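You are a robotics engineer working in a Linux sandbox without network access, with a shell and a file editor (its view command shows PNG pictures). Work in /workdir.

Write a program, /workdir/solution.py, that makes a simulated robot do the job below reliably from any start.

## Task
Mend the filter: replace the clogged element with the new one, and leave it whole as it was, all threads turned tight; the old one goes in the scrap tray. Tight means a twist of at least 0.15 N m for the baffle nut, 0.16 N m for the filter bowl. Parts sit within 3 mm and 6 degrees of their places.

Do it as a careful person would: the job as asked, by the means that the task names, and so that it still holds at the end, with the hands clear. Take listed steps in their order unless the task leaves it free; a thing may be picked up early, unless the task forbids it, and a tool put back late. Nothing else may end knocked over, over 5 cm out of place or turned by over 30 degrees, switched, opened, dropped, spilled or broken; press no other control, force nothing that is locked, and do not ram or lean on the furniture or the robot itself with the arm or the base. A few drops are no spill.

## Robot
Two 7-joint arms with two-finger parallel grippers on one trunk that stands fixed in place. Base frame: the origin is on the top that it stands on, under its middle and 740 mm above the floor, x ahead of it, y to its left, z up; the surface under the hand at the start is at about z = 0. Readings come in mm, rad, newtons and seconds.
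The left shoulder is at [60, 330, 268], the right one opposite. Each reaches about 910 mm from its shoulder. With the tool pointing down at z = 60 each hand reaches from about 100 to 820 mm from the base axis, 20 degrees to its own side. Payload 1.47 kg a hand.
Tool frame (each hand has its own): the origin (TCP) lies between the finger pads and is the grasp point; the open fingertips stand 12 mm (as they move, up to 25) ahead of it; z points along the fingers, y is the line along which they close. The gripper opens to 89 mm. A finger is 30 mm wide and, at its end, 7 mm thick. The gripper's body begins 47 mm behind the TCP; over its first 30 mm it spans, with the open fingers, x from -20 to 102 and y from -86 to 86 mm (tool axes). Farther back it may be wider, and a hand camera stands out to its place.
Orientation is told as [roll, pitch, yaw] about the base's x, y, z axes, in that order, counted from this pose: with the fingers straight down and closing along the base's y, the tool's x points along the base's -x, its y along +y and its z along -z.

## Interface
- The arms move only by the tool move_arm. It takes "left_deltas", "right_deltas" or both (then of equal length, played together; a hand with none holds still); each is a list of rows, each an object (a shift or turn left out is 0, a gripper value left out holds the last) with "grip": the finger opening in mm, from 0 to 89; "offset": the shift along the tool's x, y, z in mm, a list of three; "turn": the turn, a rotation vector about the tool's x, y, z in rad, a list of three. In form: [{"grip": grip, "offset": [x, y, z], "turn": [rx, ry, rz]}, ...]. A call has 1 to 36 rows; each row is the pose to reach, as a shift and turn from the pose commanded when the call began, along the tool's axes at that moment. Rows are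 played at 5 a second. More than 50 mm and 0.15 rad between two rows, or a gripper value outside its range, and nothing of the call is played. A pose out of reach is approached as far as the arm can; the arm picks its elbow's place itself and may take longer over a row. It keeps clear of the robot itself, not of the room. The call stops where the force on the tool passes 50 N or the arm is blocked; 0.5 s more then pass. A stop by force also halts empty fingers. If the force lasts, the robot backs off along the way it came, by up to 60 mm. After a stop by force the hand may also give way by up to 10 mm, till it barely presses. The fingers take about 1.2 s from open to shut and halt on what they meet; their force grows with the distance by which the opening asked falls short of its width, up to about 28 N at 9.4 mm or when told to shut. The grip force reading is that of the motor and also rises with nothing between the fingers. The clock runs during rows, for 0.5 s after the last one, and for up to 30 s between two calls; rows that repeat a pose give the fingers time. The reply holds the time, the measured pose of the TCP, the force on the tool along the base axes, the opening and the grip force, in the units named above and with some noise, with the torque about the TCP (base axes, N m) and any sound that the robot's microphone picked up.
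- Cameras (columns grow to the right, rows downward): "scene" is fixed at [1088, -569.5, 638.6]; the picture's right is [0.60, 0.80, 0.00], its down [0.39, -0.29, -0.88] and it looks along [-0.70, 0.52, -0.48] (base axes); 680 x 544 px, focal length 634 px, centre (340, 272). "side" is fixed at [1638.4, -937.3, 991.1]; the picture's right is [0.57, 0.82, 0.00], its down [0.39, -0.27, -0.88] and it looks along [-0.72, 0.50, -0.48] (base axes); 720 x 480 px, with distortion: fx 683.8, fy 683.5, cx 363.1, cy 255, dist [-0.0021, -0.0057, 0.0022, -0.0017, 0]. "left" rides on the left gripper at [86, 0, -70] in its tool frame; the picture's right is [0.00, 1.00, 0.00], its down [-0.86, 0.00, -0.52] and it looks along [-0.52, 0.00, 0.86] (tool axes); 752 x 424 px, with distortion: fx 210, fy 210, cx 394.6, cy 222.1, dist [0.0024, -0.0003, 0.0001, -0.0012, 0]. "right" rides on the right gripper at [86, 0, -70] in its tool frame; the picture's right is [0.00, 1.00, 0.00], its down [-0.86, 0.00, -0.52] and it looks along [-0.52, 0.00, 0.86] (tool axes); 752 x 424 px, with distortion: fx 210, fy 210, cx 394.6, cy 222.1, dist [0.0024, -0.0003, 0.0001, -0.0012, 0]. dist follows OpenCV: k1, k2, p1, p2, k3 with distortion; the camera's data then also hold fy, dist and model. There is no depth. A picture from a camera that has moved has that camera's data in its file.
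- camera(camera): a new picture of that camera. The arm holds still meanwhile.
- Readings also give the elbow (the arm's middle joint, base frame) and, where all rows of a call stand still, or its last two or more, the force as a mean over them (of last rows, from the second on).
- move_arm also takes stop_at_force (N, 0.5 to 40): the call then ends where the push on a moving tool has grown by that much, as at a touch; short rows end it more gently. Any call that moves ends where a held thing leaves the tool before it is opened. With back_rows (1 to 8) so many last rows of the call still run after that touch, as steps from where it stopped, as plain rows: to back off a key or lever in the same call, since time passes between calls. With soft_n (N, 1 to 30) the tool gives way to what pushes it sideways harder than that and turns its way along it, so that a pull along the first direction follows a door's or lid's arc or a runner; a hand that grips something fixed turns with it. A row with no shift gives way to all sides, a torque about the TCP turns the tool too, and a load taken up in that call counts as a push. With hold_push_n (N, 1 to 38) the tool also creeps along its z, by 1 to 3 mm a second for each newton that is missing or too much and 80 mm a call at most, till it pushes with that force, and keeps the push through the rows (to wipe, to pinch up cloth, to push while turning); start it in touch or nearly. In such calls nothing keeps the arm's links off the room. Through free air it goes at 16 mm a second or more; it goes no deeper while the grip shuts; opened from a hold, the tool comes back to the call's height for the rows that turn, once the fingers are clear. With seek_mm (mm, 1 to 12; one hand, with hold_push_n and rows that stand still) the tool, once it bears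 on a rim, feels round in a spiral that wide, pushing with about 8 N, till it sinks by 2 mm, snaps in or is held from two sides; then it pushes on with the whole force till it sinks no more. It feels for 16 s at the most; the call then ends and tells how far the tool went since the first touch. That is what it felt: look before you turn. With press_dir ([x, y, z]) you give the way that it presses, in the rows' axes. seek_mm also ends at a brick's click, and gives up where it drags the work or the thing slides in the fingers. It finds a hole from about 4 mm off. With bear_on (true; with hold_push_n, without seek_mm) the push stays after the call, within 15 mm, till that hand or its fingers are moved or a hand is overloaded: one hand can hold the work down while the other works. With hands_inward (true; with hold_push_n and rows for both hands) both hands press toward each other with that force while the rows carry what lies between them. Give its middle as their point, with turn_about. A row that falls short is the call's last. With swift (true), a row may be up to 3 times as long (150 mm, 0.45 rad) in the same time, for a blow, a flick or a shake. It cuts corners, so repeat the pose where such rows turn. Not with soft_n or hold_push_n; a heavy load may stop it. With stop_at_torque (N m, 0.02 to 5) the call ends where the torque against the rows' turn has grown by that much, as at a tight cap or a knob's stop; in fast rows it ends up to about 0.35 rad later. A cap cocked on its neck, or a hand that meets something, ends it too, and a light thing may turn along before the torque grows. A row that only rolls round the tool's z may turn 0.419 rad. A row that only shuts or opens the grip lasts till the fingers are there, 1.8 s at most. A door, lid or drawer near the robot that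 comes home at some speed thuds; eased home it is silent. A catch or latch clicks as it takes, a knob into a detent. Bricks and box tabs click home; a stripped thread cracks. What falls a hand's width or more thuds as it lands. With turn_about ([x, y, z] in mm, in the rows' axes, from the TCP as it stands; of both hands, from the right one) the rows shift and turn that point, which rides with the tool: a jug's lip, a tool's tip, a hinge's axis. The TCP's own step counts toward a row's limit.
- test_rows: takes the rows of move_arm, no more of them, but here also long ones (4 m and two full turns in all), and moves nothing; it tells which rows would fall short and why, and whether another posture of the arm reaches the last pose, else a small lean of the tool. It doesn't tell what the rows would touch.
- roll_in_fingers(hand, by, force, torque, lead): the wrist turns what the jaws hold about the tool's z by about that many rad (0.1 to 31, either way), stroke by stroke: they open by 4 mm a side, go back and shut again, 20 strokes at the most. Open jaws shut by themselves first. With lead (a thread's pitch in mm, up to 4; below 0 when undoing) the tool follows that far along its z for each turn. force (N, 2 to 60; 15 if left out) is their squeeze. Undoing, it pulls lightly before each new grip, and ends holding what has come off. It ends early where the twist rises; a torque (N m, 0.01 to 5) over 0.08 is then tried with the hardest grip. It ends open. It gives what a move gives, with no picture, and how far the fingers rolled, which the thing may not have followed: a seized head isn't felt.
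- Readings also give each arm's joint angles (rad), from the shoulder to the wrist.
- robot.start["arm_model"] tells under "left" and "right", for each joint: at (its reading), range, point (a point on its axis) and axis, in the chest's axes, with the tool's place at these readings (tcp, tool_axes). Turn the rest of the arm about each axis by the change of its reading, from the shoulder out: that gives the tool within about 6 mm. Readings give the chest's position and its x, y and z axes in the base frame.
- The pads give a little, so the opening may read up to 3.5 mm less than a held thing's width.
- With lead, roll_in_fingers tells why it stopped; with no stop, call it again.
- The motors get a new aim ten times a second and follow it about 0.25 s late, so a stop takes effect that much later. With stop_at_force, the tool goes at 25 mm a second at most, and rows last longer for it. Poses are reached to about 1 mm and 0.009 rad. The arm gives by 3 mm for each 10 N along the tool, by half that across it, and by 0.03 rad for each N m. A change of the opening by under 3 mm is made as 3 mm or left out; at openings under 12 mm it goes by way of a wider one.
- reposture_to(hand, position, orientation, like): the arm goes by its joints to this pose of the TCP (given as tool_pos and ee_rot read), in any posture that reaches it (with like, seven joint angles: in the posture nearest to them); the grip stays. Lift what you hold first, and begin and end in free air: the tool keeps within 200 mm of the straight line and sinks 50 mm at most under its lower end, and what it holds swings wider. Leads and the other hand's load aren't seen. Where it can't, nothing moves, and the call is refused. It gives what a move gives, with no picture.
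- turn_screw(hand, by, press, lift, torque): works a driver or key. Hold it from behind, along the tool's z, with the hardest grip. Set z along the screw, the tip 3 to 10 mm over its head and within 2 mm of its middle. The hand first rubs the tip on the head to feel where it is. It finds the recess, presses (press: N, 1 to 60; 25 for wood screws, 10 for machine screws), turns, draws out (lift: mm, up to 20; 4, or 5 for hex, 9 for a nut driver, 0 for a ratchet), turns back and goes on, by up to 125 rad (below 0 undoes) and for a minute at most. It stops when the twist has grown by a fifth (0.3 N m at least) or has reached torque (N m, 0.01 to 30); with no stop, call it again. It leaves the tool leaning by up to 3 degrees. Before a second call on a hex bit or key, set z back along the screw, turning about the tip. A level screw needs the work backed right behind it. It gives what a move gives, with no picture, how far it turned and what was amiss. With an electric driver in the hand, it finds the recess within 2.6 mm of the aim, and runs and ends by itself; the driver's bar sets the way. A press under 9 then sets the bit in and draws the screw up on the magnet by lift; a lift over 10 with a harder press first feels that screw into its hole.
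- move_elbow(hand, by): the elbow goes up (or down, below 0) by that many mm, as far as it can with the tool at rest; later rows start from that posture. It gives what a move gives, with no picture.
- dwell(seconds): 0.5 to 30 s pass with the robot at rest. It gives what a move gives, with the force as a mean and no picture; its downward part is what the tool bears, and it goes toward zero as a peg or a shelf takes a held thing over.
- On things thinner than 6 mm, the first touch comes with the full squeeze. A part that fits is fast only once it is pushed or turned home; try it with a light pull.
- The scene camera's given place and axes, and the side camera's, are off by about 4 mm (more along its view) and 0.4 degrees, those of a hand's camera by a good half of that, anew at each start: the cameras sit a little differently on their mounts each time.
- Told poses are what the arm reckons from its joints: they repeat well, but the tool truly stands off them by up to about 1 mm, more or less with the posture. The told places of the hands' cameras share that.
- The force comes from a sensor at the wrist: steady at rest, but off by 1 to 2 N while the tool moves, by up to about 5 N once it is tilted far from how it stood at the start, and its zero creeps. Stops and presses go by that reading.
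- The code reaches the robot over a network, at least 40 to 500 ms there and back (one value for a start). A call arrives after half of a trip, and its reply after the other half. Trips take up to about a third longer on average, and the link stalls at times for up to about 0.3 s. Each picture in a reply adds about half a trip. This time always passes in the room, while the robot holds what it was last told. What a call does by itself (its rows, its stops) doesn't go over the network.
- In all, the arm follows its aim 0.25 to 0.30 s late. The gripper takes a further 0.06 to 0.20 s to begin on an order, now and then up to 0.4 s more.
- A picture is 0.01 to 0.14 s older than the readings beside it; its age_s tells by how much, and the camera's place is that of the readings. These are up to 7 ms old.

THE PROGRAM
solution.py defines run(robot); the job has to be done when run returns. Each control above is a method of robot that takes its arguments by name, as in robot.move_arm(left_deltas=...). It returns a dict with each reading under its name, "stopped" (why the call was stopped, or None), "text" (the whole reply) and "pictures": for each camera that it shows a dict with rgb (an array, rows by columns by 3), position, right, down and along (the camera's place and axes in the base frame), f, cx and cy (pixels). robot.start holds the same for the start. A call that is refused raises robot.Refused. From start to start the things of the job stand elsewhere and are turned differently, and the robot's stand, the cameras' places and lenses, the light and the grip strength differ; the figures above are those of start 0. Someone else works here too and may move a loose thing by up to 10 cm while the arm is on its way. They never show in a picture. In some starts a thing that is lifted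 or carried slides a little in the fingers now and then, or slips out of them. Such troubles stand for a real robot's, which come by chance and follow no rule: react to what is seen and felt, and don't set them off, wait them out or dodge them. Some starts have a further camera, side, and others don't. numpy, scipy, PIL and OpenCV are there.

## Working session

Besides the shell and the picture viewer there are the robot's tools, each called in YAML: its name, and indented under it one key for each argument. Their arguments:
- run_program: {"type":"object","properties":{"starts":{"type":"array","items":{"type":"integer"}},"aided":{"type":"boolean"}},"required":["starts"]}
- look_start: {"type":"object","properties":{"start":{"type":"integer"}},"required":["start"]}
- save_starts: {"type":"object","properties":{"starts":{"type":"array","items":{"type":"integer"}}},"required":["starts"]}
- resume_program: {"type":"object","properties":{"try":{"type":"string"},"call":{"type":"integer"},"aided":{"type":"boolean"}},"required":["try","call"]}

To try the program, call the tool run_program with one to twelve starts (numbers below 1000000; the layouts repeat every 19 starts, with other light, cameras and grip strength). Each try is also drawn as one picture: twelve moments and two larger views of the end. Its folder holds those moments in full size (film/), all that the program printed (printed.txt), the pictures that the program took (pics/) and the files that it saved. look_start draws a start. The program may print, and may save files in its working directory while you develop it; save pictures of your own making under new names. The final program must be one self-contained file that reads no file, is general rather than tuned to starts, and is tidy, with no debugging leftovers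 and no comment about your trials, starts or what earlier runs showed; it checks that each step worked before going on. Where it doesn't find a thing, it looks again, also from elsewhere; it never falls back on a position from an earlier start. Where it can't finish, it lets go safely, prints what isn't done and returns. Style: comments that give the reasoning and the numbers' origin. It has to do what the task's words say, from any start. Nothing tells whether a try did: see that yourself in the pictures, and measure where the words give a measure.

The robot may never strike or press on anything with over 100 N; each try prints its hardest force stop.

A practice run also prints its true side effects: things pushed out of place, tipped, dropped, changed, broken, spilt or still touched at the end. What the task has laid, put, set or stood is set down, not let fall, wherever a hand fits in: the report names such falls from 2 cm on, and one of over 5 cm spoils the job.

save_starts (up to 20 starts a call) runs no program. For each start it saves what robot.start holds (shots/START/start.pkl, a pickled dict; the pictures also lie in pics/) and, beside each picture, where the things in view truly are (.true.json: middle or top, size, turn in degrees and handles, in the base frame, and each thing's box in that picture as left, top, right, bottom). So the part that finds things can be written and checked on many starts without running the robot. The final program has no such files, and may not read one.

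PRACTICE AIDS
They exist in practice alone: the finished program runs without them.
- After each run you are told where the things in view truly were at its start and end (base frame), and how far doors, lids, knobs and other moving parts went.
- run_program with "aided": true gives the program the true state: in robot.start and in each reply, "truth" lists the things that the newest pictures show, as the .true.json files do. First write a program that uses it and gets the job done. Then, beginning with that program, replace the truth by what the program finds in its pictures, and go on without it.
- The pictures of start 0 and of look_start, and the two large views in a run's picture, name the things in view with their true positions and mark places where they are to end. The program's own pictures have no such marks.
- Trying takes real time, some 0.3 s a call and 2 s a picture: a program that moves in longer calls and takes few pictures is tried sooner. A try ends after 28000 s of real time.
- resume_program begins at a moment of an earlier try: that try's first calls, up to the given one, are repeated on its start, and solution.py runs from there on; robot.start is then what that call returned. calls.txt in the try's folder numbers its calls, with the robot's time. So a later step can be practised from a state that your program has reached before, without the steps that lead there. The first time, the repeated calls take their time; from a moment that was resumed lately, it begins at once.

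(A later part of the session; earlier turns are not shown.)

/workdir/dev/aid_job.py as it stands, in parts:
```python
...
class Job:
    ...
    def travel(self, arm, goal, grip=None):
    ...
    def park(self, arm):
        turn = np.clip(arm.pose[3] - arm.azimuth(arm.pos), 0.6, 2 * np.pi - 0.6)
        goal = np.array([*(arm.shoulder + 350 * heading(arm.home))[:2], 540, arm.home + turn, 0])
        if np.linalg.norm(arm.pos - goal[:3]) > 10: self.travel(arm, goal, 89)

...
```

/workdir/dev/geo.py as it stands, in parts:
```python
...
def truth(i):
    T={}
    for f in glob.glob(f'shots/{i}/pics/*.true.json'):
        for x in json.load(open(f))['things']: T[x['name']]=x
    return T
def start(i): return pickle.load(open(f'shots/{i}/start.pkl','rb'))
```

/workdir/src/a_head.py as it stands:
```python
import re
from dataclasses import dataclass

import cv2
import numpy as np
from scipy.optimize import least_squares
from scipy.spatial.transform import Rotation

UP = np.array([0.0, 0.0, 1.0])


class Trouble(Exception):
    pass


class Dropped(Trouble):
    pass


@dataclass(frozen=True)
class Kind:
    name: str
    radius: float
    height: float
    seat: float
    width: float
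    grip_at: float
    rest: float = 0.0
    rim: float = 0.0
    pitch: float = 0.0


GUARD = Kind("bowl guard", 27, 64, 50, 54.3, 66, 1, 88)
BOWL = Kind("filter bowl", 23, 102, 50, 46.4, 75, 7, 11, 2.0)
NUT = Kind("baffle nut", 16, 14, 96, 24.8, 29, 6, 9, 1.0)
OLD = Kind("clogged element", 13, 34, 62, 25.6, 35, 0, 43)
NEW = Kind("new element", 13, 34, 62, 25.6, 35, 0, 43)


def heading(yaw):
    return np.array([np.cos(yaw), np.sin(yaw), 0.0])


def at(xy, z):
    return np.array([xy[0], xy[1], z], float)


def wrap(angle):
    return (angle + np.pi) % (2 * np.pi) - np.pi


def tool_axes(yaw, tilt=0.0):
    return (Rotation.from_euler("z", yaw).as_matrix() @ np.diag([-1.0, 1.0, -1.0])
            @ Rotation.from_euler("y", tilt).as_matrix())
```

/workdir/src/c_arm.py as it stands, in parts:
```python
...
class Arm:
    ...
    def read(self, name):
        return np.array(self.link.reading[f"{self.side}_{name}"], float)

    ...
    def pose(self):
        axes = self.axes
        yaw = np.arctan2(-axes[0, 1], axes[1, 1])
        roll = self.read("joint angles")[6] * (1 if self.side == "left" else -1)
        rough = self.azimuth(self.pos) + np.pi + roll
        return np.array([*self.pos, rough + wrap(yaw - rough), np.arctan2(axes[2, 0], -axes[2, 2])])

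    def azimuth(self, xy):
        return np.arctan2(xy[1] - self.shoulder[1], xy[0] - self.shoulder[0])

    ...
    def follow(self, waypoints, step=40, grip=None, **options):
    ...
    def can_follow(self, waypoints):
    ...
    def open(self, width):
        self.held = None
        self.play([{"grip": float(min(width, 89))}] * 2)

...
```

```bash
cd /workdir && cat dev/aid_job.py && cat dev/geo.py dev/mosaic.py
```

```text
import pickle, time
class Job:
    def __init__(self, robot):
        self.link = Link(robot); self.robot = robot
        self.arms = [Arm(self.link, s) for s in SHOULDERS]
        self.bench = Bench(); self.known = {}; self.shots = []; self.rel = {}
        call = self.link.call
        def logged(control, **k):
            r = call(control, **k); self.absorb(r)
            for a in self.arms:
                if a.side + '_deltas' in k or k.get('hand') == a.side:
                    extra = [l for l in r['text'].split('\n') if not l.startswith(('left_','right_','chest','time_s','left joints','right joints'))]
                    t = self.known.get(a.held.name) if a.held else None
                    rel = '' if t is None else f" rel={np.round(a.axes.T@(np.array(t['centre'])-a.pos),1)} tilt={t['tilt']}"
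                    print(f"  {r['time_s']} {a.side[0]} {control[:4]} {np.round(a.pose,2).tolist()} w={a.width} F={r[a.side+'_force']} elb={self.elb(a)}{rel}", [e[:150] for e in extra] or '')
            return r
        self.link.call = logged
        self.absorb(robot.start)

    def elb(self, a):
        e = a.read('elbow') - a.shoulder; az = a.azimuth(a.pos); sg = 1 if a.side == 'left' else -1
        return f"(r{a.distance(a.pos):.0f} rad{e@heading(az):.0f} out{sg*e@heading(az+np.pi/2):.0f})"

    def absorb(self, r):
        for t in r.get('truth', []):
            o = self.known.get(t['name'])
            if o and 'centre' in t and not any(a.held and a.held.name == t['name'] for a in self.arms) and np.linalg.norm(np.subtract(o['centre'], t['centre'])) > 12:
                print('MOVED', t['name'], o['centre'], '->', t['centre'], t['tilt'], t['yaw'])
            self.known[t['name']] = t
        k, b = self.known, self.bench
        if 'filter scrap' in k: b.tray = np.array([*k['filter scrap']['top'][:2], np.radians(k['filter scrap']['yaw'])])
        if 'leaflet' in k:
            a = np.radians(k['leaflet']['yaw']); b.leaflet = np.array([*(np.array(k['leaflet']['centre'][:2]) - 96.5 * heading(a + np.pi / 2)[:2]), a])
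        for kind in list(b.loose):
            if kind.name in k: b.loose[kind] = Place(np.array(k[kind.name]['centre']) - UP * kind.height / 2, UP)

    def look(self, arm, tag, cam=None):
        r = self.robot.camera(camera=cam or arm.side); self.absorb(r)
        self.shots.append(dict(tag=tag, pic=list(r['pictures'].values())[0], cam=cam or arm.side, side=arm.side, pos=arm.pos, axes=arm.axes, width=arm.width, truth=dict(self.known), held=arm.held and arm.held.name))

    def room(self, arm, poses, width, without=()):
        points = hand_points(width)
        if arm.held:
            k = arm.held
            points = np.vstack([points] + [heading(a) * k.radius + UP * k.grip_at for a in np.arange(8) * np.pi / 4])
        return min(self.bench.clearance(points @ tool_axes(*p[3:]).T + p[:3], without).min() for p in poses)

    def best_pose(self, arm, point, width, without=(), tilt=0.0, prefer=None):
        az = arm.azimuth(point)
        prefer = arm.pose[3] - arm.azimuth(arm.pos) if prefer is None else prefer
        best = None
        for turn in ([np.pi] if tilt else np.linspace(0.7, 2 * np.pi - 0.7, 25)):
            pose = np.array([*point, az + turn, tilt])
            room = self.room(arm, [pose + [0, 0, h, 0, 0] for h in (0, 40, 80, 120)], width, without)
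            cost = -min(room, 45) + 4 * abs(turn - prefer)
            if best is None or cost < best[0]: best = cost, pose, room
        return best[1], best[2]

    def travel(self, arm, goal, grip=None):
        start = arm.pose
        width = max(arm.width, grip or 0) if not arm.held else arm.width
        want = min(25, self.room(arm, [start], width) - 1, self.room(arm, [goal], width) - 1)
        for height in np.arange(min(start[2], goal[2]), 460, 20):
            a, b = start.copy(), goal.copy()
            a[2], b[2] = max(a[2], height), max(b[2], height)
            if self.room(arm, arm.sample(a, [b], 20, ease=False), width) < want: continue
            way = [p for p, keep in ((a, a[2] > start[2] + 1), (b, b[2] > goal[2] + 1), (goal, True)) if keep]
            if arm.can_follow(way): break
            print('   refused height', height, goal.round(2), arm.why[:200])
        else:
            raise Trouble(f'no way to {goal}')
        if not arm.follow(way, 30 if arm.held else 40, grip): raise Trouble('stopped on the way')

    def park(self, arm):
        turn = np.clip(arm.pose[3] - arm.azimuth(arm.pos), 0.6, 2 * np.pi - 0.6)
        goal = np.array([*(arm.shoulder + 350 * heading(arm.home))[:2], 540, arm.home + turn, 0])
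        if np.linalg.norm(arm.pos - goal[:3]) > 10: self.travel(arm, goal, 89)

    def use(self, arm):
        for other in self.arms:
            if other is not arm: self.park(other)

    @staticmethod
    def strain(arm, xy):
        r = arm.distance(xy)
        return max(330 - r, 0) + max(r - 680, 0) + abs(r - 470) / 100

    def spot(self, arms, kind):
        f = self.bench.filter; best = None
        for radius in range(130, 330, 20):
            for angle in np.arange(0, 2 * np.pi, 0.13):
                xy = f[:2] + radius * heading(angle)[:2]
                gap = self.bench.clearance(at(xy, 0), (kind,))
                cost = radius / 4 + 2 * max(85 - gap, 0) + sum(self.strain(a, xy) for a in arms) + max(130 - xy[0], 0) * 5
                if best is None or cost < best[0]: best = cost, xy
        return best[1]

    def tilt_for(self, arm, point):
        for tilt in np.radians([0, 15, 25, 35, 45, 52]):
            if max(arm.stretch(np.array([*(point + UP * h), arm.azimuth(point) + np.pi, tilt])) for h in (0, 70)) < 0.975: break
        return tilt

    def put_down(self, arm, xy, floor=0.0, tilt=0.0, without=()):
        kind = arm.held
        pose, room = self.best_pose(arm, at(xy, floor + kind.grip_at), kind.width + 20, without, tilt)
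        print('put down', kind.name, pose.round(2), room)
        self.travel(arm, pose + [0, 0, 45, 0, 0]); self.look(arm, 'before_put')
        arm.shift(-UP * 28)
        arm.feel_down(pose[2] - 20)
        arm.open(kind.width + 20)
        self.bench.loose[kind] = Place(at(xy, floor), UP)
        arm.shift(UP * 60, 30); self.look(arm, 'after_put')

    def pick(self, arm, kind):
        for _ in range(4):
            xy = self.bench.loose[kind].foot
            pose, room = self.best_pose(arm, at(xy, kind.grip_at), kind.width + 24, (kind,))
            print('pick', kind.name, pose.round(2), room)
            self.travel(arm, pose + [0, 0, kind.height - kind.grip_at + 60, 0, 0], min(89, kind.width + 30)); self.look(arm, 'before_pick')
            if self.known[kind.name]['tilt'] > 10: raise Trouble('lying')
            if np.linalg.norm(xy[:2] - self.bench.loose[kind].foot[:2]) > 3: continue
            arm.settle(np.array([*self.bench.loose[kind].foot[:2], arm.pos[2], *pose[3:]]))
            arm.shift(-UP * 30)
            if not arm.feel_down(pose[2], 6) and arm.close_on(kind): break
            arm.open(kind.width + 30); arm.shift(UP * 60)
        else: raise Trouble('no grip')
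        arm.held = kind; del self.bench.loose[kind]
        self.look(arm, 'gripped')
        arm.shift(UP * 30)

    def over_filter(self, arm, z, width, tilt=0.0):
        pose, _ = self.best_pose(arm, at(self.bench.filter, z), width, ('filter',), tilt)
        self.travel(arm, pose, None if arm.held else width)
        return pose

    def take_off(self, arm, kind, tilt=0.0):
        pose = self.over_filter(arm, self.bench.stack_top + 45, min(89, kind.width + 26), tilt); self.look(arm, 'before_off')
        arm.settle(pose)
        arm.feel_down(kind.seat + kind.grip_at - (8 if tilt else 0), 8)
        if not arm.close_on(kind): raise Trouble('no grip')
        if kind.pitch:
            for _ in range(6):
                r = self.link.call('roll_in_fingers', hand=arm.side, by=-31, force=30, lead=-kind.pitch)
                if r['stopped']: break
            if abs(arm.width - kind.width) > 3: raise Trouble('not off')
        arm.held = kind
        top = {GUARD: 152, BOWL: 110, NUT: 105, OLD: 105}[kind]
        arm.shift(UP * 20, 5)
        arm.shift(UP * (top + 20 + kind.grip_at - arm.pos[2]), 20)
        self.bench.stack_top = top
        self.look(arm, 'lifted')

    def put_on(self, arm, kind):
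        self.pick(arm, kind)
        pose = self.over_filter(arm, self.bench.stack_top + 15 + kind.grip_at, arm.width); self.look(arm, 'before_on')
        rel = np.array(self.known[kind.name]['centre']) - arm.pos - UP * kind.height / 2
        if np.hypot(*rel[:2]) < 1.5: rel[:2] = 0
        pose[:2] -= rel[:2]; arm.settle(pose)
        arm.feel_down(kind.seat - rel[2] - 5, 3)
        high = arm.pos[2] + rel[2] - kind.seat - kind.rest
        print('high', kind.name, high)
        if high > 1.8:
            arm.play([{}] * 5, hold_push_n=6, seek_mm=4)
        if kind.pitch:
            arm.held = None
            for _ in range(6):
                r = self.link.call('roll_in_fingers', hand=arm.side, by=31, force=30, lead=kind.pitch, torque=0.22)
                if r['stopped']: break
            self.link.call('roll_in_fingers', hand=arm.side, by=1.5, force=30, lead=kind.pitch, torque=0.3)
        else:
            if kind is GUARD:
                arm.play([{}] * 14, hold_push_n=26); arm.play([{}] * 10, hold_push_n=1)
            arm.open(kind.width + 20)
        self.bench.stack_top = max(self.bench.stack_top, kind.seat + kind.height)
        arm.shift(UP * (self.bench.stack_top + 45 - arm.pos[2])); self.look(arm, 'after_on')

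    def do(self):
        g = self.known['bowl guard']; b = self.bench
        b.filter = np.array([*g['centre'][:2], np.radians(g['yaw'])])
        main = min(self.arms, key=lambda a: self.strain(a, b.filter))
        helper = [a for a in self.arms if a is not main][0]
        self.use(main); self.look(helper, 'park'); self.look(helper, 'park_scene', 'scene')
        b.loose[NEW] = None; self.absorb({})
        az = main.azimuth(b.filter)
        turns = [(1.0, 230), (2.4, 190), (3.9, 215), (5.3, 175)]
        for turn, z in turns if main.pose[3] - main.azimuth(main.pos) < np.pi else turns[::-1]:
            pose = np.array([*b.filter[:2], z, az + turn, 0])
            print('cal room', self.room(main, [pose], 89, ('filter',)))
            if not main.can_follow([np.array([*main.pos[:2], max(main.pos[2], 230), *main.pose[3:]]), pose]): print('CAL REFUSED', main.why[:200]); continue
            self.travel(main, pose, 89); self.look(main, 'cal')
        for kind in (GUARD, BOWL, NUT):
            self.take_off(main, kind); self.put_down(main, self.spot([main], kind))
        def tray_point(arm):
            d = arm.shoulder[:2] - b.tray[:2]
            return b.tray[:2] + d / np.linalg.norm(d) * np.clip(np.linalg.norm(d) - 700, 0, 25)
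        arm = main if self.strain(main, b.tray) < self.strain(helper, b.tray) + 10 or main.distance(b.tray) > 680 and helper.distance(b.tray) > 680 else helper
        tilt = self.tilt_for(arm, at(tray_point(arm), 32))
        self.take_off(main, OLD, tilt if arm is main else 0)
        if arm is not main:
            self.put_down(main, self.spot(self.arms, OLD)); self.use(arm); self.pick(arm, OLD)
        self.put_down(arm, tray_point(arm), 4 - (8 if tilt else 0), tilt, ('tray',))
        if self.strain(main, b.loose[NEW].foot) > 10:
            self.use(helper); self.pick(helper, NEW); self.put_down(helper, self.spot(self.arms, NEW))
        self.use(main)
        for kind in (NEW, NUT, BOWL, GUARD):
            self.put_on(main, kind)
        main.shift(UP * 60)


def run(robot):
    job = Job(robot)
    try:
        job.do()
        print('DONE')
    except Trouble as e:
        print('TROUBLE', e)
        for a in job.arms:
            if a.pos[2] < 400:
                job.link.call('dwell', seconds=3)
                a.held = None; a.shift(UP * (250 - a.pos[2]), grip=89); job.look(a, 'trouble'); job.look(a, 'trouble', 'scene')
    finally:
        pickle.dump(job.shots, open('shots.pkl', 'wb'))
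import pickle, json, glob, numpy as np, cv2
def proj(p,P):
    d=np.asarray(P,float)-p['position']; z=d@p['along']; x=d@p['right']/z; y=d@p['down']/z
    if 'dist' in p:
        k1,k2,p1,p2,k3=p['dist']; r=x*x+y*y; g=1+r*(k1+r*(k2+r*k3))
        x,y=x*g+2*p1*x*y+p2*(r+2*x*x), y*g+p1*(r+2*y*y)+2*p2*x*y
    u=p['cx']+p['f']*x; v=p['cy']+p.get('fy',p['f'])*y
    return np.stack([np.where(z>10,u,-1e4),np.where(z>10,v,-1e4)],-1)
def truth(i):
    T={}
    for f in glob.glob(f'shots/{i}/pics/*.true.json'):
        for x in json.load(open(f))['things']: T[x['name']]=x
    return T
def start(i): return pickle.load(open(f'shots/{i}/start.pkl','rb'))
import sys, cv2, numpy as np
# usage: mosaic.py out cols scale [crop x0,y0,x1,y1|-] files...
out,cols,sc,crop=sys.argv[1],int(sys.argv[2]),float(sys.argv[3]),sys.argv[4]
ims=[]
for f in sys.argv[5:]:
    im=cv2.imread(f)
    if crop!='-':
        x0,y0,x1,y1=map(int,crop.split(','));im=im[y0:y1,x0:x1]
    im=cv2.resize(im,None,fx=sc,fy=sc,interpolation=cv2.INTER_CUBIC if sc>1 else cv2.INTER_AREA)
    p=f.split('/')
    cv2.putText(im,(p[1] if len(p)>2 else '')+' '+p[-1][:-4],(4,14),0,.45,(0,255,255),1)
    ims.append(im)
h=max(i.shape[0] for i in ims);w=max(i.shape[1] for i in ims)
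W=np.zeros((h*-(-len(ims)//cols),w*cols,3),np.uint8)
for k,i in enumerate(ims): W[k//cols*h:k//cols*h+i.shape[0],k%cols*w:k%cols*w+i.shape[1]]=i
cv2.imwrite(out,W)
```

```bash
cd /workdir && ls shots/3/pics shots/3 runs runs/014_start8 && python3 - <<'E'
import sys; sys.path.insert(0,'dev')
from geo import *
for i in range(19):
    T=truth(i); s=start(i)
    def f(n,k='centre'):
        t=T.get(n)
        if not t: return '-'
        c=t.get(k) or t.get('top')
        return f"({c[0]:.0f},{c[1]:.0f}|{t['yaw']:.0f})"
    print(i,'F',f('bowl guard'),'new',f('new element'),'tray',f('filter scrap'),'leaf',f('leaflet'),'L',np.round(s['left_tool_pos']).astype(int),'R',np.round(s['right_tool_pos']).astype(int),list(s['pictures']), np.round(s['pictures']['scene']['position']).astype(int))
print(truth(3))
E
python3 dev/mosaic.py pics/m.png 2 0.8 - shots/3/pics/*.png
```

```text
runs:
002_start0
003_start0
004_start0
005_start0
006_start0
007_start0
008_start0
009_start0
010_start0
011_start0
012_start3
012_start8
013_start8
014_start3
014_start8

runs/014_start8:
calls.txt
film
film.png
pics
printed.txt
shots.pkl
solution.py

shots/3:
pics
start.pkl

shots/3/pics:
000_left.json
000_left.png
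000_left.true.json
000_right.json
000_right.png
000_right.true.json
000_scene.json
000_scene.png
000_scene.true.json
000_side.json
000_side.png
000_side.true.json
0 F (500,-57|0) new (647,-44|54) tray (199,-135|12) leaf (623,190|-4) L [376 107 339] R [ 351 -173  358] ['scene', 'right', 'left', 'side'] [1088 -570  639]
1 F (207,-76|-45) new (429,-139|120) tray (85,149|-34) leaf (490,75|-60) L [387  63 332] R [ 338 -195  364] ['scene', 'right', 'left', 'side'] [-298  388  748]
2 F (600,57|180) new (496,158|-33) tray (767,48|-174) leaf - L [475 340 336] R [380 -92 383] ['scene', 'right', 'left', 'side'] [1287  645 1099]
3 F (172,-182|-45) new (369,-247|-152) tray (108,106|-74) leaf (474,41|-48) L [462 -24 358] R [ 397 -468  427] ['scene', 'right', 'left', 'side'] [-818  -54  947]
4 F (313,-182|-45) new (424,-161|67) tray (154,95|-23) leaf (524,116|-65) L [320 -13 437] R [ 343 -311  393] ['scene', 'right', 'left', 'side'] [-177  307  807]
5 F (600,57|180) new (488,-53|-142) tray (832,154|147) leaf - L [340 195 430] R [ 360 -156  373] ['scene', 'right', 'left', 'side'] [1180  374  846]
6 F (193,-150|-90) new (128,-91|119) tray (192,142|-113) leaf (590,-84|-80) L [391  -8 424] R [ 352 -301  357] ['scene', 'right', 'left', 'side'] [ -78 -600  830]
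7 F (278,-146|-45) new (514,-351|170) tray (180,86|-81) leaf (510,89|-51) L [390 -40 333] R [ 292 -261  411] ['scene', 'right', 'left', 'side'] [-423   18  724]
8 F (600,57|180) new (538,174|-69) tray (870,-4|-173) leaf - L [340 194 356] R [ 375 -113  421] ['scene', 'right', 'left', 'side'] [1538  681  881]
9 F (600,57|180) new (618,-50|-48) tray (783,122|161) leaf (592,-322|-171) L [354 168 424] R [ 374 -119  333] ['scene', 'right', 'left', 'side'] [1262  827  877]
10 F (243,-111|-45) new (378,-82|87) tray (137,87|-84) leaf (586,61|-31) L [319  30 406] R [ 336 -202  388] ['scene', 'right', 'left', 'side'] [  722 -1337  1181]
11 F (313,-182|-45) new (403,-256|147) tray (179,-48|-19) leaf (540,-8|-48) L [388 -52 307] R [ 384 -408  412] ['scene', 'right', 'left', 'side'] [  610 -1126   780]
12 F (500,-57|0) new (623,-99|-146) tray (206,-23|-13) leaf (582,218|8) L [456  80 377] R [ 399 -233  329] ['scene', 'right', 'left', 'side'] [ 983 -230  905]
13 F (207,-217|-45) new (457,-343|13) tray (104,102|-67) leaf (511,-69|-32) L [315 -57 397] R [ 341 -500  410] ['scene', 'right', 'left', 'side'] [  739 -1123   892]
14 F (313,-182|-45) new (425,-104|89) tray (203,-32|-60) leaf (633,-49|-43) L [390  29 332] R [ 392 -401  334] ['scene', 'right', 'left', 'side'] [  397 -1150   959]
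15 F (600,57|180) new (415,123|-167) tray (866,147|150) leaf (593,-217|165) L [314 233 380] R [383 -81 411] ['scene', 'right', 'left', 'side'] [1548  421  950]
16 F (600,57|180) new (657,134|-49) tray (888,127|147) leaf - L [334 205 346] R [ 375 -112  429] ['scene', 'right', 'left', 'side'] [1214  566  664]
17 F (193,50|-90) new (215,-222|127) tray (217,221|-113) leaf (508,-39|-89) L [334 204 351] R [ 373 -119  356] ['scene', 'right', 'left', 'side'] [ 186 -669  648]
18 F (193,-50|-90) new (194,-278|-4) tray (284,227|-55) leaf (501,-48|-93) L [383  82 364] R [ 395 -241  345] ['scene', 'right', 'left', 'side'] [ -30 -452  932]
{'new element': {'name': 'new element', 'centre': [369.0, -247.0, 17.0], 'size': [27.0, 26.0, 34.0], 'yaw': -152.0, 'tilt': 0, 'foot_top_z': [0.0, 34.0], 'box': [245, 81, 273, 101]}, 'baffle nut': {'name': 'baffle nut', 'centre': [172.0, -182.0, 103.0], 'size': [33.0, 31.0, 14.0], 'yaw': -45.0, 'tilt': 0, 'foot_top_z': [96.0, 110.0]}, 'filter bowl': {'name': 'filter bowl', 'centre': [172.0, -182.0, 101.0], 'size': [47.0, 46.0, 102.0], 'yaw': -45.0, 'tilt': 0, 'foot_top_z': [50.0, 152.0]}, 'bowl guard': {'name': 'bowl guard', 'centre': [172.0, -182.0, 82.0], 'size': [54.0, 54.0, 64.0], 'yaw': -45.0, 'tilt': 0, 'foot_top_z': [50.0, 114.0]}, 'clogged element': {'name': 'clogged element', 'centre': [172.0, -182.0, 79.0], 'size': [27.0, 26.0, 34.0], 'yaw': -45.0, 'tilt': 0, 'foot_top_z': [62.0, 96.0]}, 'filter scrap': {'name': 'filter scrap', 'top': [108.0, 106.0, 4.0], 'size': [134.0, 104.0], 'yaw': -74.0}, 'leaflet': {'name': 'leaflet', 'centre': [474.0, 41.0, 133.0], 'size': [420.0, 193.0, 265.0], 'yaw': -48.0, 'tilt': 0, 'foot_top_z': [0.0, 265.0], 'box': [322, 3, 780, 336]}}
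```

View /workdir/pics/m.png

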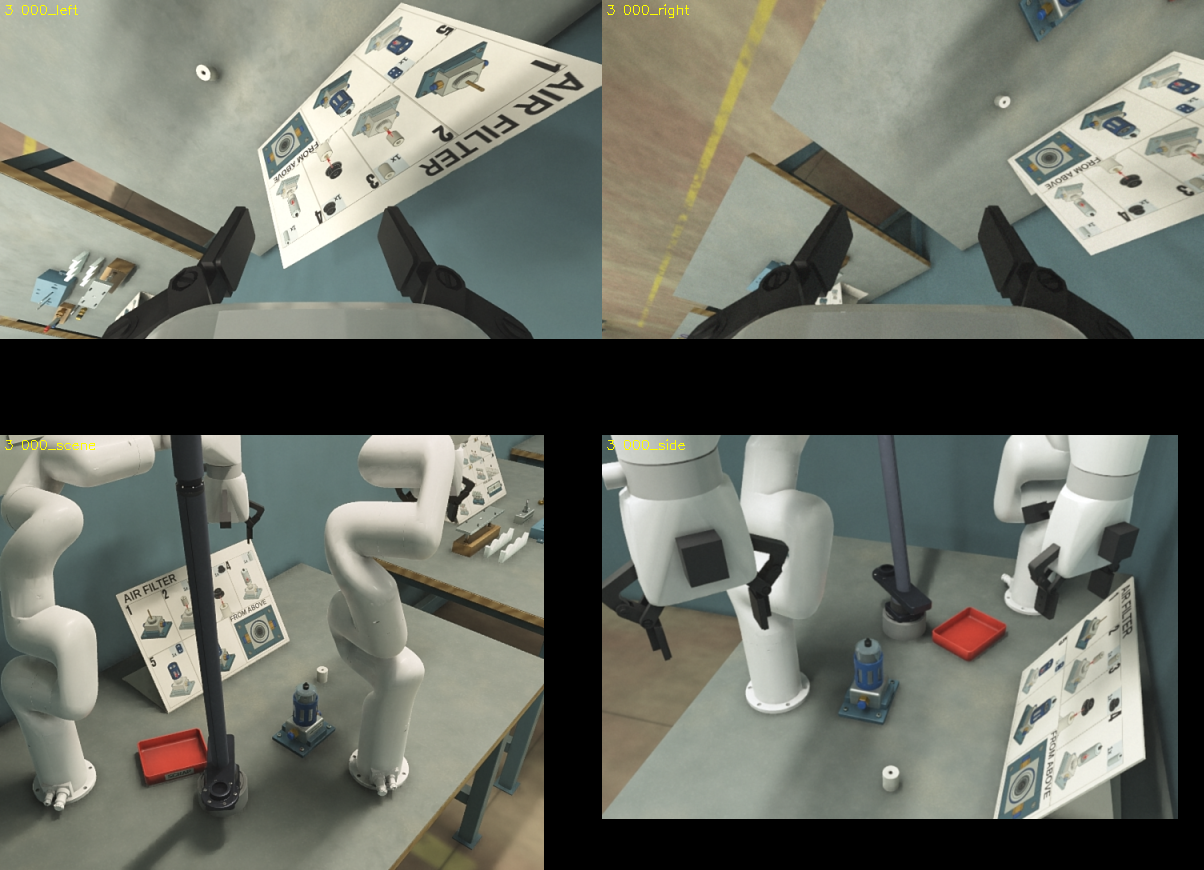

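```bash
cd /workdir && cat > dev/exp_reach.py <<'E'

def run(robot):
    job = Job(robot); L, R = job.arms; b = job.bench
    g = job.known['bowl guard']; b.filter = np.array([*g['centre'][:2], np.radians(g['yaw'])])
    def table(arm):
        az = arm.azimuth(b.filter)
        for z in (260, 200, 120, 97):
            row = ''
            for turn in np.linspace(0.7, 2*np.pi-0.7, 9):
                p = np.array([*b.filter[:2], z, az + turn, 0]); hi = p.copy(); hi[2] = 300
                ok = arm.can_follow([hi, p]); row += '.' if ok else ('O' if 'other arm' in arm.why else 'X')
                if not ok: why = arm.why
            print(arm.side, z, row, why[:260].replace('\n', ' ') if row.strip('.') else '')
    job.park(L); table(R)
    job.travel(L, np.array([420, 100, 400, L.azimuth((420, 100)) + np.pi, 0]))
    for da, r in ((0, 350), (0, 500), (-0.4, 450), (-0.8, 450), (-1.2, 450)):
        turn = np.clip(R.pose[3] - R.azimuth(R.pos), 0.6, 2*np.pi-0.6)
        R.follow([np.array([*(R.shoulder + r * heading(R.home + da))[:2], 500, R.home + da + turn, 0])])
        print('right at', np.degrees(R.home + da), r, R.read('elbow'), R.read('joint angles')); table(L)
    robot.camera(camera='scene'); robot.camera(camera='side')
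E
cat src/a_head.py src/c_arm.py dev/aid_job.py dev/exp_reach.py > solution.py
```

```text
(no output)
```

run_program:
  starts: [3,13]
  aided: true

```text
start 3: the program ran to its end; ended at 39 s after 227 calls; force stops 0; side effects: none; picture: runs/015_start3/film.png
truly, at the start (base frame, mm): new element middle [369.0, -247.0, 17.0], turned -152.0 degrees; baffle nut middle [172.0, -182.0, 103.0], turned -45.0 degrees; filter bowl middle [172.0, -182.0, 101.0], turned -45.0 degrees; bowl guard middle [172.0, -182.0, 82.0], turned -45.0 degrees; clogged element middle [172.0, -182.0, 79.0], turned -45.0 degrees; filter scrap top [108.0, 106.0, 4.0], turned -74.0 degrees; leaflet middle [474.0, 41.0, 133.0], turned -48.0 degrees
truly, at the end (base frame, mm): new element middle [369.0, -247.0, 17.0], turned -152.0 degrees; baffle nut middle [172.0, -182.0, 103.0], turned -45.0 degrees; filter bowl middle [172.0, -182.0, 101.0], turned -45.0 degrees; bowl guard middle [172.0, -182.0, 82.0], turned -45.0 degrees; clogged element middle [172.0, -182.0, 79.0], turned -45.0 degrees; filter scrap top [108.0, 106.0, 4.0], turned -74.0 degrees; leaflet middle [474.0, 41.0, 133.0], turned -48.0 degrees
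t 120 XO.OOOO.. left hand would fall short: row 1, 2 (row 1: the arm would meet the other arm; short by 12.0 mm and 0.017 rad; another posture of the arm reaches the last pose)
left 97 XO.OOOO.. left hand would fall short: row 1, 2 (row 1: the arm would meet the other arm; short by 12.0 mm and 0.017 rad; another posture of the arm reaches the last pose)
  30.2 r move [227.0, -747.2, 500.3, -0.59, 0.0] w=88.8 F=[0.0, 0.1, -0.2] elb=(r449 rad80 out3) 
right at -68.15774817823194 450 [  86.8 -405.   555.1] [-1.321  0.096  0.148  1.119 -0.016  1.93   2.55 ]
left 260 XO.OOOO.. left hand would fall short: row 1, 2 (row 1: the arm would meet the other arm; short by 9.0 mm and 0.017 rad; no clear posture reaches the last pose from here; it does with the tool turned by [-0.209, -0.157, 0.0] rad about the base axes)
left 200 XO.OOOO.. left hand would fall short: row 1, 2 (row 1: the arm would meet the other arm; short by 9.0 mm and 0.017 rad; no clear posture reaches the last pose from here; it does with the tool turned by [-0.209, -0.157, 0.0] rad about the base axes)
left 120 XO.OOOO.. left hand would fall short: row 1, 2 (row 1: the arm would meet the other arm; short by 9.0 mm and 0.017 rad; another posture of the arm reaches the last pose)
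left 97 XO.OOOO.. left hand would fall short: row 1, 2 (row 1: the arm would meet the other arm; short by 9.0 mm and 0.017 rad; another posture of the arm reaches the last pose)
  35.3 r move [51.9, -780.3, 500.7, -0.98, -0.01] w=88.8 F=[-0.1, 0.1, -0.1] elb=(r450 rad79 out-1) 
right at -91.07605998346486 450 [  60.  -408.9  555.1] [-1.504  0.091 -0.094  1.124  0.01   1.922  2.529]
left 260 X..O..... left hand would fall short: row 1, 2 (row 1: the arm would meet the other arm; short by 22.0 mm and 0.087 rad; no clear posture reaches the last pose from here; it does with the tool turned by [-0.244, 0.105, 0.0] rad about the base axes)
left 200 X..OO.... left hand would fall short: row 2 (row 2: the arm would meet the other arm; short by 4.0 mm and 0.0 rad; no clear posture reaches the last pose from here; it does with the tool turned by [-0.14, -0.227, 0.0] rad about the base axes)
left 120 X..OO.... left hand would fall short: row 2 (row 2: the arm would meet the other arm; short by 84.0 mm and 0.0 rad; another posture of the arm reaches the last pose)
left 97 X..OO.... left hand would fall short: row 2 (row 2: the arm would meet the other arm; short by 108.0 mm and 0.0 rad; another posture of the arm reaches the last pose)

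start 13: the program ran to its end; ended at 39 s after 227 calls; force stops 0; side effects: none; picture: runs/015_start13/film.png
truly, at the start (base frame, mm): new element middle [457.0, -343.0, 17.0], turned 13.0 degrees; baffle nut middle [207.0, -217.0, 103.0], turned -45.0 degrees; filter bowl middle [207.0, -217.0, 101.0], turned -45.0 degrees; bowl guard middle [207.0, -217.0, 82.0], turned -45.0 degrees; clogged element middle [207.0, -217.0, 79.0], turned -45.0 degrees; filter scrap top [104.0, 102.0, 4.0], turned -67.0 degrees; leaflet middle [511.0, -69.0, 133.0], turned -32.0 degrees
truly, at the end (base frame, mm): new element middle [457.0, -343.0, 17.0], turned 13.0 degrees; baffle nut middle [207.0, -217.0, 103.0], turned -45.0 degrees; filter bowl middle [207.0, -217.0, 101.0], turned -45.0 degrees; bowl guard middle [207.0, -217.0, 82.0], turned -45.0 degrees; clogged element middle [207.0, -217.0, 79.0], turned -45.0 degrees; filter scrap top [104.0, 102.0, 4.0], turned -67.0 degrees; leaflet middle [511.0, -69.0, 133.0], turned -32.0 degrees
 left hand would fall short: row 3 (row 3: the arm would meet the other arm; short by 129.0 mm and 0.0 rad; another posture of the arm reaches the last pose)
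left 97 OOOOOOOOO left hand would fall short: row 3 (row 3: the arm would meet the other arm; short by 152.0 mm and 0.0 rad; another posture of the arm reaches the last pose)
  30.1 r move [160.7, -767.8, 500.6, -0.74, 0.0] w=88.7 F=[-0.2, 0.3, -0.1] elb=(r449 rad80 out-0) 
right at -77.07534995197778 450 [  78.1 -408.   554.9] [-1.347e+00  9.600e-02  5.000e-03  1.115e+00 -2.000e-03  1.932e+00
  2.538e+00]
left 260 O.OO.OO.. left hand would fall short: row 2 (row 2: the arm would meet the other arm; short by 13.0 mm and 0.0 rad; no clear posture reaches the last pose from here; it does with the tool turned by [-0.192, -0.175, 0.0] rad about the base axes)
left 200 O.OO.OO.. left hand would fall short: row 2 (row 2: the arm would meet the other arm; short by 73.0 mm and 0.0 rad; no clear posture reaches the last pose from here; it does with the tool turned by [-0.262, 0.017, 0.0] rad about the base axes)
left 120 O.OO.OO.. left hand would fall short: row 2 (row 2: the arm would meet the other arm; short by 152.0 mm and 0.0 rad; another posture of the arm reaches the last pose)
left 97 O.OO.OO.. left hand would fall short: row 2 (row 2: the arm would meet the other arm; short by 175.0 mm and 0.0 rad; another posture of the arm reaches the last pose)
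  35.5 r move [-17.6, -773.4, 499.1, -1.14, -0.0] w=88.7 F=[0.1, 0.2, -0.2] elb=(r450 rad79 out-4) 
right at -99.9936617572107 450 [  50.  -408.9  555.1] [-1.536  0.094 -0.236  1.127  0.026  1.922  2.522]
left 260 O.OO.O... left hand would fall short: row 1, 2 (row 1: the arm would meet the other arm; short by 14.0 mm and 0.0 rad; no clear posture reaches the last pose from here; it does with the tool turned by [-0.175, -0.192, 0.0] rad about the base axes)
left 200 O.OO.O... left hand would fall short: row 1, 2 (row 1: the arm would meet the other arm; short by 14.0 mm and 0.0 rad; no clear posture reaches the last pose from here; it does with the tool turned by [-0.262, -0.017, 0.0] rad about the base axes)
left 120 O.OO.O... left hand would fall short: row 1, 2 (row 1: the arm would meet the other arm; short by 14.0 mm and 0.0 rad; another posture of the arm reaches the last pose)
left 97 O.OO.O... left hand would fall short: row 1, 2 (row 1: the arm would meet the other arm; short by 14.0 mm and 0.0 rad; another posture of the arm reaches the last pose)
```

```bash
cd /workdir; for s in 3 13; do cut -c1-150 runs/015_start$s/printed.txt | grep -v "^  "; done; python3 - <<'E'
import pickle,numpy as np
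s=pickle.load(open('shots/3/start.pkl','rb'))
import json
print(json.dumps(s['arm_model'],default=str)[:2500])
print(s['left_joint angles'],s['right_joint angles'])
E
python3 dev/mosaic.py pics/m.png 2 0.8 - runs/015_start3/pics/*scene.png runs/015_start3/pics/*side.png
```

```text
right 260 ...XXXXXX right hand would fall short: row 5, 6 (row 5: the arm would meet the robot's body; short by 36.0 mm and 0.611 rad; another posture
right 200 ...XXXXXX right hand would fall short: row 5, 6 (row 5: the arm would meet the robot's body; short by 36.0 mm and 0.611 rad; another posture
right 120 ...XXXXXX right hand would fall short: row 5, 6 (row 5: the arm would meet the robot's body; short by 36.0 mm and 0.611 rad; another posture
right 97 ...XXXXXX right hand would fall short: row 5, 6 (row 5: the arm would meet the robot's body; short by 36.0 mm and 0.611 rad; another posture 
right at -22.32112456776608 350 [  56.1 -282.   562.1] [-1.007 -0.304  0.447  1.508  0.14   1.908  2.4  ]
left 260 OOOOOOOOO left hand would fall short: row 2, 3 (row 2: the arm would meet the other arm; short by 7.0 mm and 0.035 rad; no clear posture reac
left 200 OOOOOOOOO left hand would fall short: row 2, 3 (row 2: the arm would meet the other arm; short by 7.0 mm and 0.035 rad; no clear posture reac
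left 120 OOOOOOOOO left hand would fall short: row 2, 3 (row 2: the arm would meet the other arm; short by 7.0 mm and 0.035 rad; another posture of th
left 97 OOOOOOOOO left hand would fall short: row 2, 3 (row 2: the arm would meet the other arm; short by 7.0 mm and 0.035 rad; another posture of the
right at -22.32112456776608 500 [ 197.9 -408.9  519.1] [-0.71   0.412  0.611  0.723 -0.267  2.063  2.66 ]
left 260 OO.OOOO.. left hand would fall short: row 1, 2 (row 1: the arm would meet the other arm; short by 18.0 mm and 0.017 rad; no clear posture rea
left 200 OOXOOOOOO left hand would fall short: row 3 (row 3: the arm would meet the other arm; short by 60.0 mm and 0.0 rad; no clear posture reaches 
left 120 OOXOOOOOO left hand would fall short: row 3 (row 3: the arm would meet the other arm; short by 141.0 mm and 0.0 rad; another posture of the a
left 97 OOXOOOOOO left hand would fall short: row 3 (row 3: the arm would meet the other arm; short by 162.0 mm and 0.0 rad; another posture of the ar
right at -45.23943637299901 450 [ 110.9 -393.   554.8] [-1.133  0.103  0.387  1.117 -0.037  1.929  2.566]
left 260 XO.OOOO.. left hand would fall short: row 1, 2 (row 1: the arm would meet the other arm; short by 12.0 mm and 0.017 rad; no clear posture rea
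left 200 XO.OOOO.. left hand would fall short: row 1, 2 (row 1: the arm would meet the other arm; short by 12.0 mm and 0.017 rad; no clear posture rea
left 120 XO.OOOO.. left hand would fall short: row 1, 2 (row 1: the arm would meet the other arm; short by 12.0 mm and 0.017 rad; another posture of t
left 97 XO.OOOO.. left hand would fall short: row 1, 2 (row 1: the arm would meet the other arm; short by 12.0 mm and 0.017 rad; another posture of th
right at -68.15774817823194 450 [  86.8 -405.   555.1] [-1.321  0.096  0.148  1.119 -0.016  1.93   2.55 ]
left 260 XO.OOOO.. left hand would fall short: row 1, 2 (row 1: the arm would meet the other arm; short by 9.0 mm and 0.017 rad; no clear posture reac
left 200 XO.OOOO.. left hand would fall short: row 1, 2 (row 1: the arm would meet the other arm; short by 9.0 mm and 0.017 rad; no clear posture reac
left 120 XO.OOOO.. left hand would fall short: row 1, 2 (row 1: the arm would meet the other arm; short by 9.0 mm and 0.017 rad; another posture of th
left 97 XO.OOOO.. left hand would fall short: row 1, 2 (row 1: the arm would meet the other arm; short by 9.0 mm and 0.017 rad; another posture of the
right at -91.07605998346486 450 [  60.  -408.9  555.1] [-1.504  0.091 -0.094  1.124  0.01   1.922  2.529]
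left 260 X..O..... left hand would fall short: row 1, 2 (row 1: the arm would meet the other arm; short by 22.0 mm and 0.087 rad; no clear posture rea
left 200 X..OO.... left hand would fall short: row 2 (row 2: the arm would meet the other arm; short by 4.0 mm and 0.0 rad; no clear posture reaches t
left 120 X..OO.... left hand would fall short: row 2 (row 2: the arm would meet the other arm; short by 84.0 mm and 0.0 rad; another posture of the ar
left 97 X..OO.... left hand would fall short: row 2 (row 2: the arm would meet the other arm; short by 108.0 mm and 0.0 rad; another posture of the ar
right 260 ...XXXXXX right hand would fall short: row 5, 6 (row 5: the arm would meet the robot's body; short by 51.0 mm and 0.96 rad; another posture 
right 200 ...XXXXXX right hand would fall short: row 5, 6 (row 5: the arm would meet the robot's body; short by 51.0 mm and 0.96 rad; another posture 
right 120 ...XXXXXX right hand would fall short: row 5, 6 (row 5: the arm would meet the robot's body; short by 51.0 mm and 0.96 rad; another posture 
right 97 ...XXXXXX right hand would fall short: row 5, 6 (row 5: the arm would meet the robot's body; short by 51.0 mm and 0.96 rad; another posture o
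right at -31.238726341511924 350 [  56.9 -290.   562.9] [-1.023 -0.288  0.347  1.511  0.106  1.901  2.433]
left 260 OOOOOO.OO left hand would fall short: row 3 (row 3: the arm would meet the other arm; short by 9.0 mm and 0.0 rad; no clear posture reaches t
left 200 OOOOOOOOO left hand would fall short: row 3 (row 3: the arm would meet the other arm; short by 69.0 mm and 0.0 rad; no clear posture reaches 
left 120 OOOOOOOOO left hand would fall short: row 3 (row 3: the arm would meet the other arm; short by 149.0 mm and 0.0 rad; no clear posture reaches
left 97 OOOOOOOOO left hand would fall short: row 3 (row 3: the arm would meet the other arm; short by 173.0 mm and 0.0 rad; another posture of the ar
right at -31.238726341511924 500 [ 183.7 -424.   522. ] [-0.801  0.387  0.475  0.737 -0.202  2.047  2.635]
left 260 OOOOOOOOO left hand would fall short: row 3 (row 3: the arm would meet the other arm; short by 10.0 mm and 0.0 rad; no clear posture reaches 
left 200 OOOOOOOOO left hand would fall short: row 3 (row 3: the arm would meet the other arm; short by 70.0 mm and 0.0 rad; no clear posture reaches 
left 120 OOOOOOOOO left hand would fall short: row 3 (row 3: the arm would meet the other arm; short by 150.0 mm and 0.0 rad; another posture of the a
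left 97 OOOOOOOOO left hand would fall short: row 3 (row 3: the arm would meet the other arm; short by 173.0 mm and 0.0 rad; another posture of the ar
right at -54.15703814674485 450 [ 103.1 -398.   555. ] [-1.162  0.098  0.241  1.119 -0.023  1.929  2.553]
left 260 OOOOOOO.. left hand would fall short: row 2 (row 2: the arm would meet the other arm; short by 37.0 mm and 0.0 rad; no clear posture reaches 
left 200 OOOOOOOOO left hand would fall short: row 3 (row 3: the arm would meet the other arm; short by 50.0 mm and 0.0 rad; no clear posture reaches 
left 120 OOOOOOOOO left hand would fall short: row 3 (row 3: the arm would meet the other arm; short by 129.0 mm and 0.0 rad; another posture of the a
left 97 OOOOOOOOO left hand would fall short: row 3 (row 3: the arm would meet the other arm; short by 152.0 mm and 0.0 rad; another posture of the ar
right at -77.07534995197778 450 [  78.1 -408.   554.9] [-1.347e+00  9.600e-02  5.000e-03  1.115e+00 -2.000e-03  1.932e+00
left 260 O.OO.OO.. left hand would fall short: row 2 (row 2: the arm would meet the other arm; short by 13.0 mm and 0.0 rad; no clear posture reaches 
left 200 O.OO.OO.. left hand would fall short: row 2 (row 2: the arm would meet the other arm; short by 73.0 mm and 0.0 rad; no clear posture reaches 
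left 120 O.OO.OO.. left hand would fall short: row 2 (row 2: the arm would meet the other arm; short by 152.0 mm and 0.0 rad; another posture of the a
left 97 O.OO.OO.. left hand would fall short: row 2 (row 2: the arm would meet the other arm; short by 175.0 mm and 0.0 rad; another posture of the ar
right at -99.9936617572107 450 [  50.  -408.9  555.1] [-1.536  0.094 -0.236  1.127  0.026  1.922  2.522]
left 260 O.OO.O... left hand would fall short: row 1, 2 (row 1: the arm would meet the other arm; short by 14.0 mm and 0.0 rad; no clear posture reach
left 200 O.OO.O... left hand would fall short: row 1, 2 (row 1: the arm would meet the other arm; short by 14.0 mm and 0.0 rad; no clear posture reach
left 120 O.OO.O... left hand would fall short: row 1, 2 (row 1: the arm would meet the other arm; short by 14.0 mm and 0.0 rad; another posture of the
left 97 O.OO.O... left hand would fall short: row 1, 2 (row 1: the arm would meet the other arm; short by 14.0 mm and 0.0 rad; another posture of the 
{"left": {"at": [0.4578, 0.21886, 0.31067, 1.40953, -0.06423, 1.52071, -2.374], "range": [[-3.05433, 3.05433], [-2.02458, 2.05949], [-3.05433, 3.05433], [-0.05236, 3.15905], [-3.05433, 3.05433], [-1.65806, 3.10669], [-3.05433, 3.05433]], "point": [[60.0, 330.0, 0.0], [60.0, 330.0, 0.0], [117.1, 301.9, 286.0], [153.7, 265.9, 275.2], [406.8, 30.2, 336.2], [406.8, 30.2, 336.2], [461.7, -22.7, 239.4]], "axis": [[0.0, 0.0, -1.0], [0.4421, 0.897, 0.0], [-0.1948, 0.096, -0.9761], [0.6886, 0.7221, -0.0664], [-0.7207, 0.6916, 0.0473], [0.6923, 0.7216, -0.0022], [-0.0005, 0.0036, 1.0]], "slides": [false, false, false, false, false, false, false], "tcp": [461.8, -23.3, 89.6], "tool_axes": [[-1.0, -0.0029, -0.0005], [-0.0029, 1.0, -0.0036], [0.0005, -0.0036, -1.0]]}, "right": {"at": [-1.0458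, -0.38275, 0.48503, 1.79053, 0.17558, 1.69349, 2.57331], "range": [[-3.05433, 3.05433], [-2.02458, 2.05949], [-3.05433, 3.05433], [-0.05236, 3.15905], [-3.05433, 3.05433], [-1.65806, 3.10669], [-3.05433, 3.05433]], "point": [[60.0, -330.0, 0.0], [60.0, -330.0, 0.0], [5.2, -235.3, 271.8], [47.9, -260.3, 289.2], [333.9, -427.3, 406.1], [333.9, -427.3, 406.1], [397.6, -468.3, 308.9]], "axis": [[0.0, 0.0, 1.0], [0.8653, 0.5012, 0.0], [-0.1872, 0.3231, 0.9277], [0.5488, 0.8177, -0.1741], [0.836, -0.5355, 0.1202], [0.5394, 0.842, -0.0008], [-0.0023, 0.0005, -1.0]], "slides": [false, false, false, false, false, false, false], "tcp": [397.3, -468.2, 159.1], "tool_axes": [[-1.0, 0.0016, 0.0023], [0.0016, 1.0, 0.0005], [-0.0023, 0.0005, -1.0]]}}
[0.457, 0.218, 0.311, 1.41, -0.065, 1.52, -2.374] [-1.045, -0.382, 0.485, 1.791, 0.176, 1.693, 2.573]
```

View /workdir/pics/m.png

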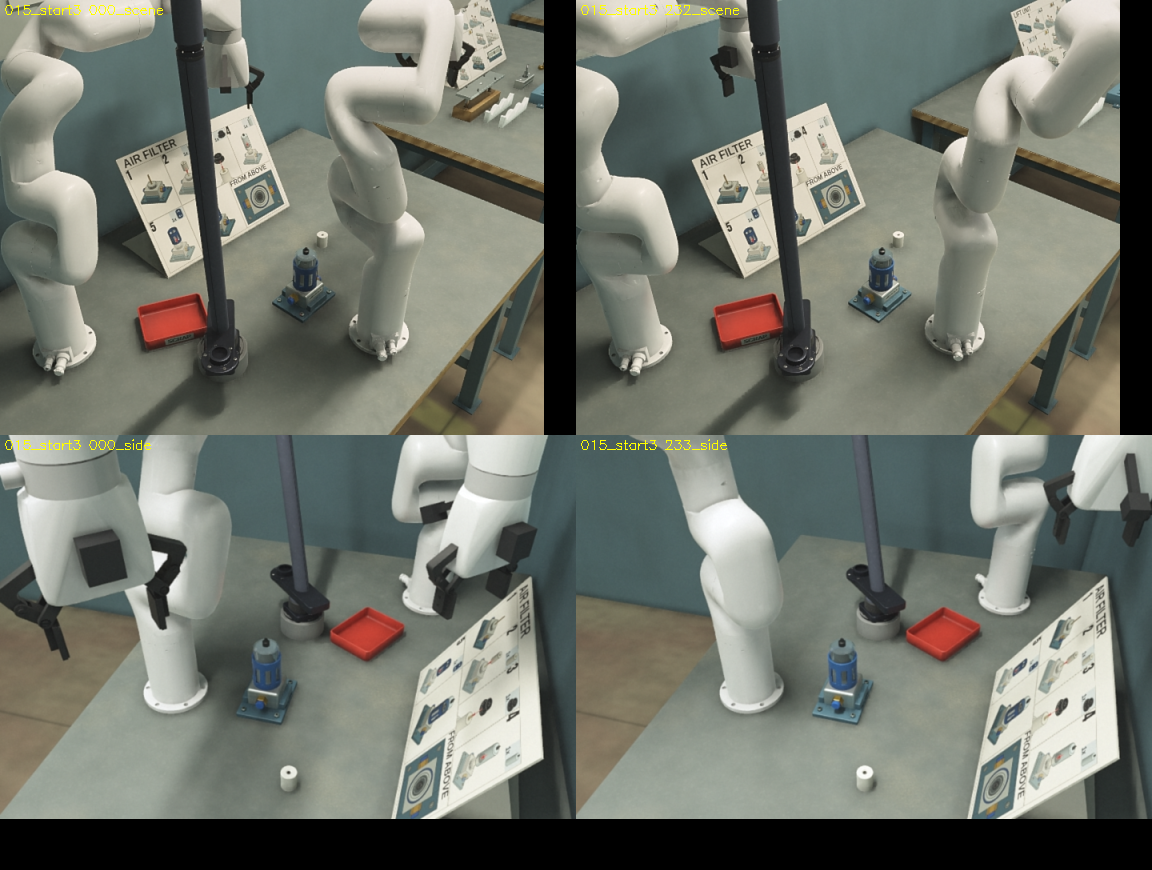

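```bash
cd /workdir && cat > dev/exp_reach.py <<'E'

def run(robot):
    job = Job(robot); L, R = job.arms; b = job.bench
    g = job.known['bowl guard']; b.filter = np.array([*g['centre'][:2], np.radians(g['yaw'])])
    az = R.azimuth(b.filter)
    job.park(L)
    R.follow([np.array([*b.filter[:2], 300, az + 1.3, 0])])
    print(R.read('joint angles'), R.read('elbow'))
    for z in (300, 230, 200, 125, 97):
        R.follow([np.array([*b.filter[:2], max(z, 200), az + 1.3, 0])])
        row = ''
        for turn in np.linspace(0.2, 2*np.pi-0.2, 22):
            p = np.array([*b.filter[:2], z, az + turn, 0]); hi = p.copy(); hi[3] = az + 1.3
            ok = R.can_follow([hi, p]); row += '.' if ok else ('O' if 'other arm' in R.why else 'X' if 'body' in R.why else '?')
            if not ok: why = R.why
        print(z, row, why[:260].replace('\n', ' ') if row.strip('.') else '')
    R.follow([np.array([*b.filter[:2], 200, az + 1.3, 0])])
    print(R.read('joint angles'), R.read('elbow'))
    robot.camera(camera='scene'); robot.camera(camera='side')
    for turn in (2, 2.5, 3, 3.5, 4, 4.5, 5):
        if not R.follow([np.array([*b.filter[:2], 200, az + turn, 0])]): break
        print(R.read('joint angles'), R.read('elbow'))
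    robot.camera(camera='scene'); robot.camera(camera='side')
E
cat src/a_head.py src/c_arm.py dev/aid_job.py dev/exp_reach.py > solution.py
```

```text
(no output)
```

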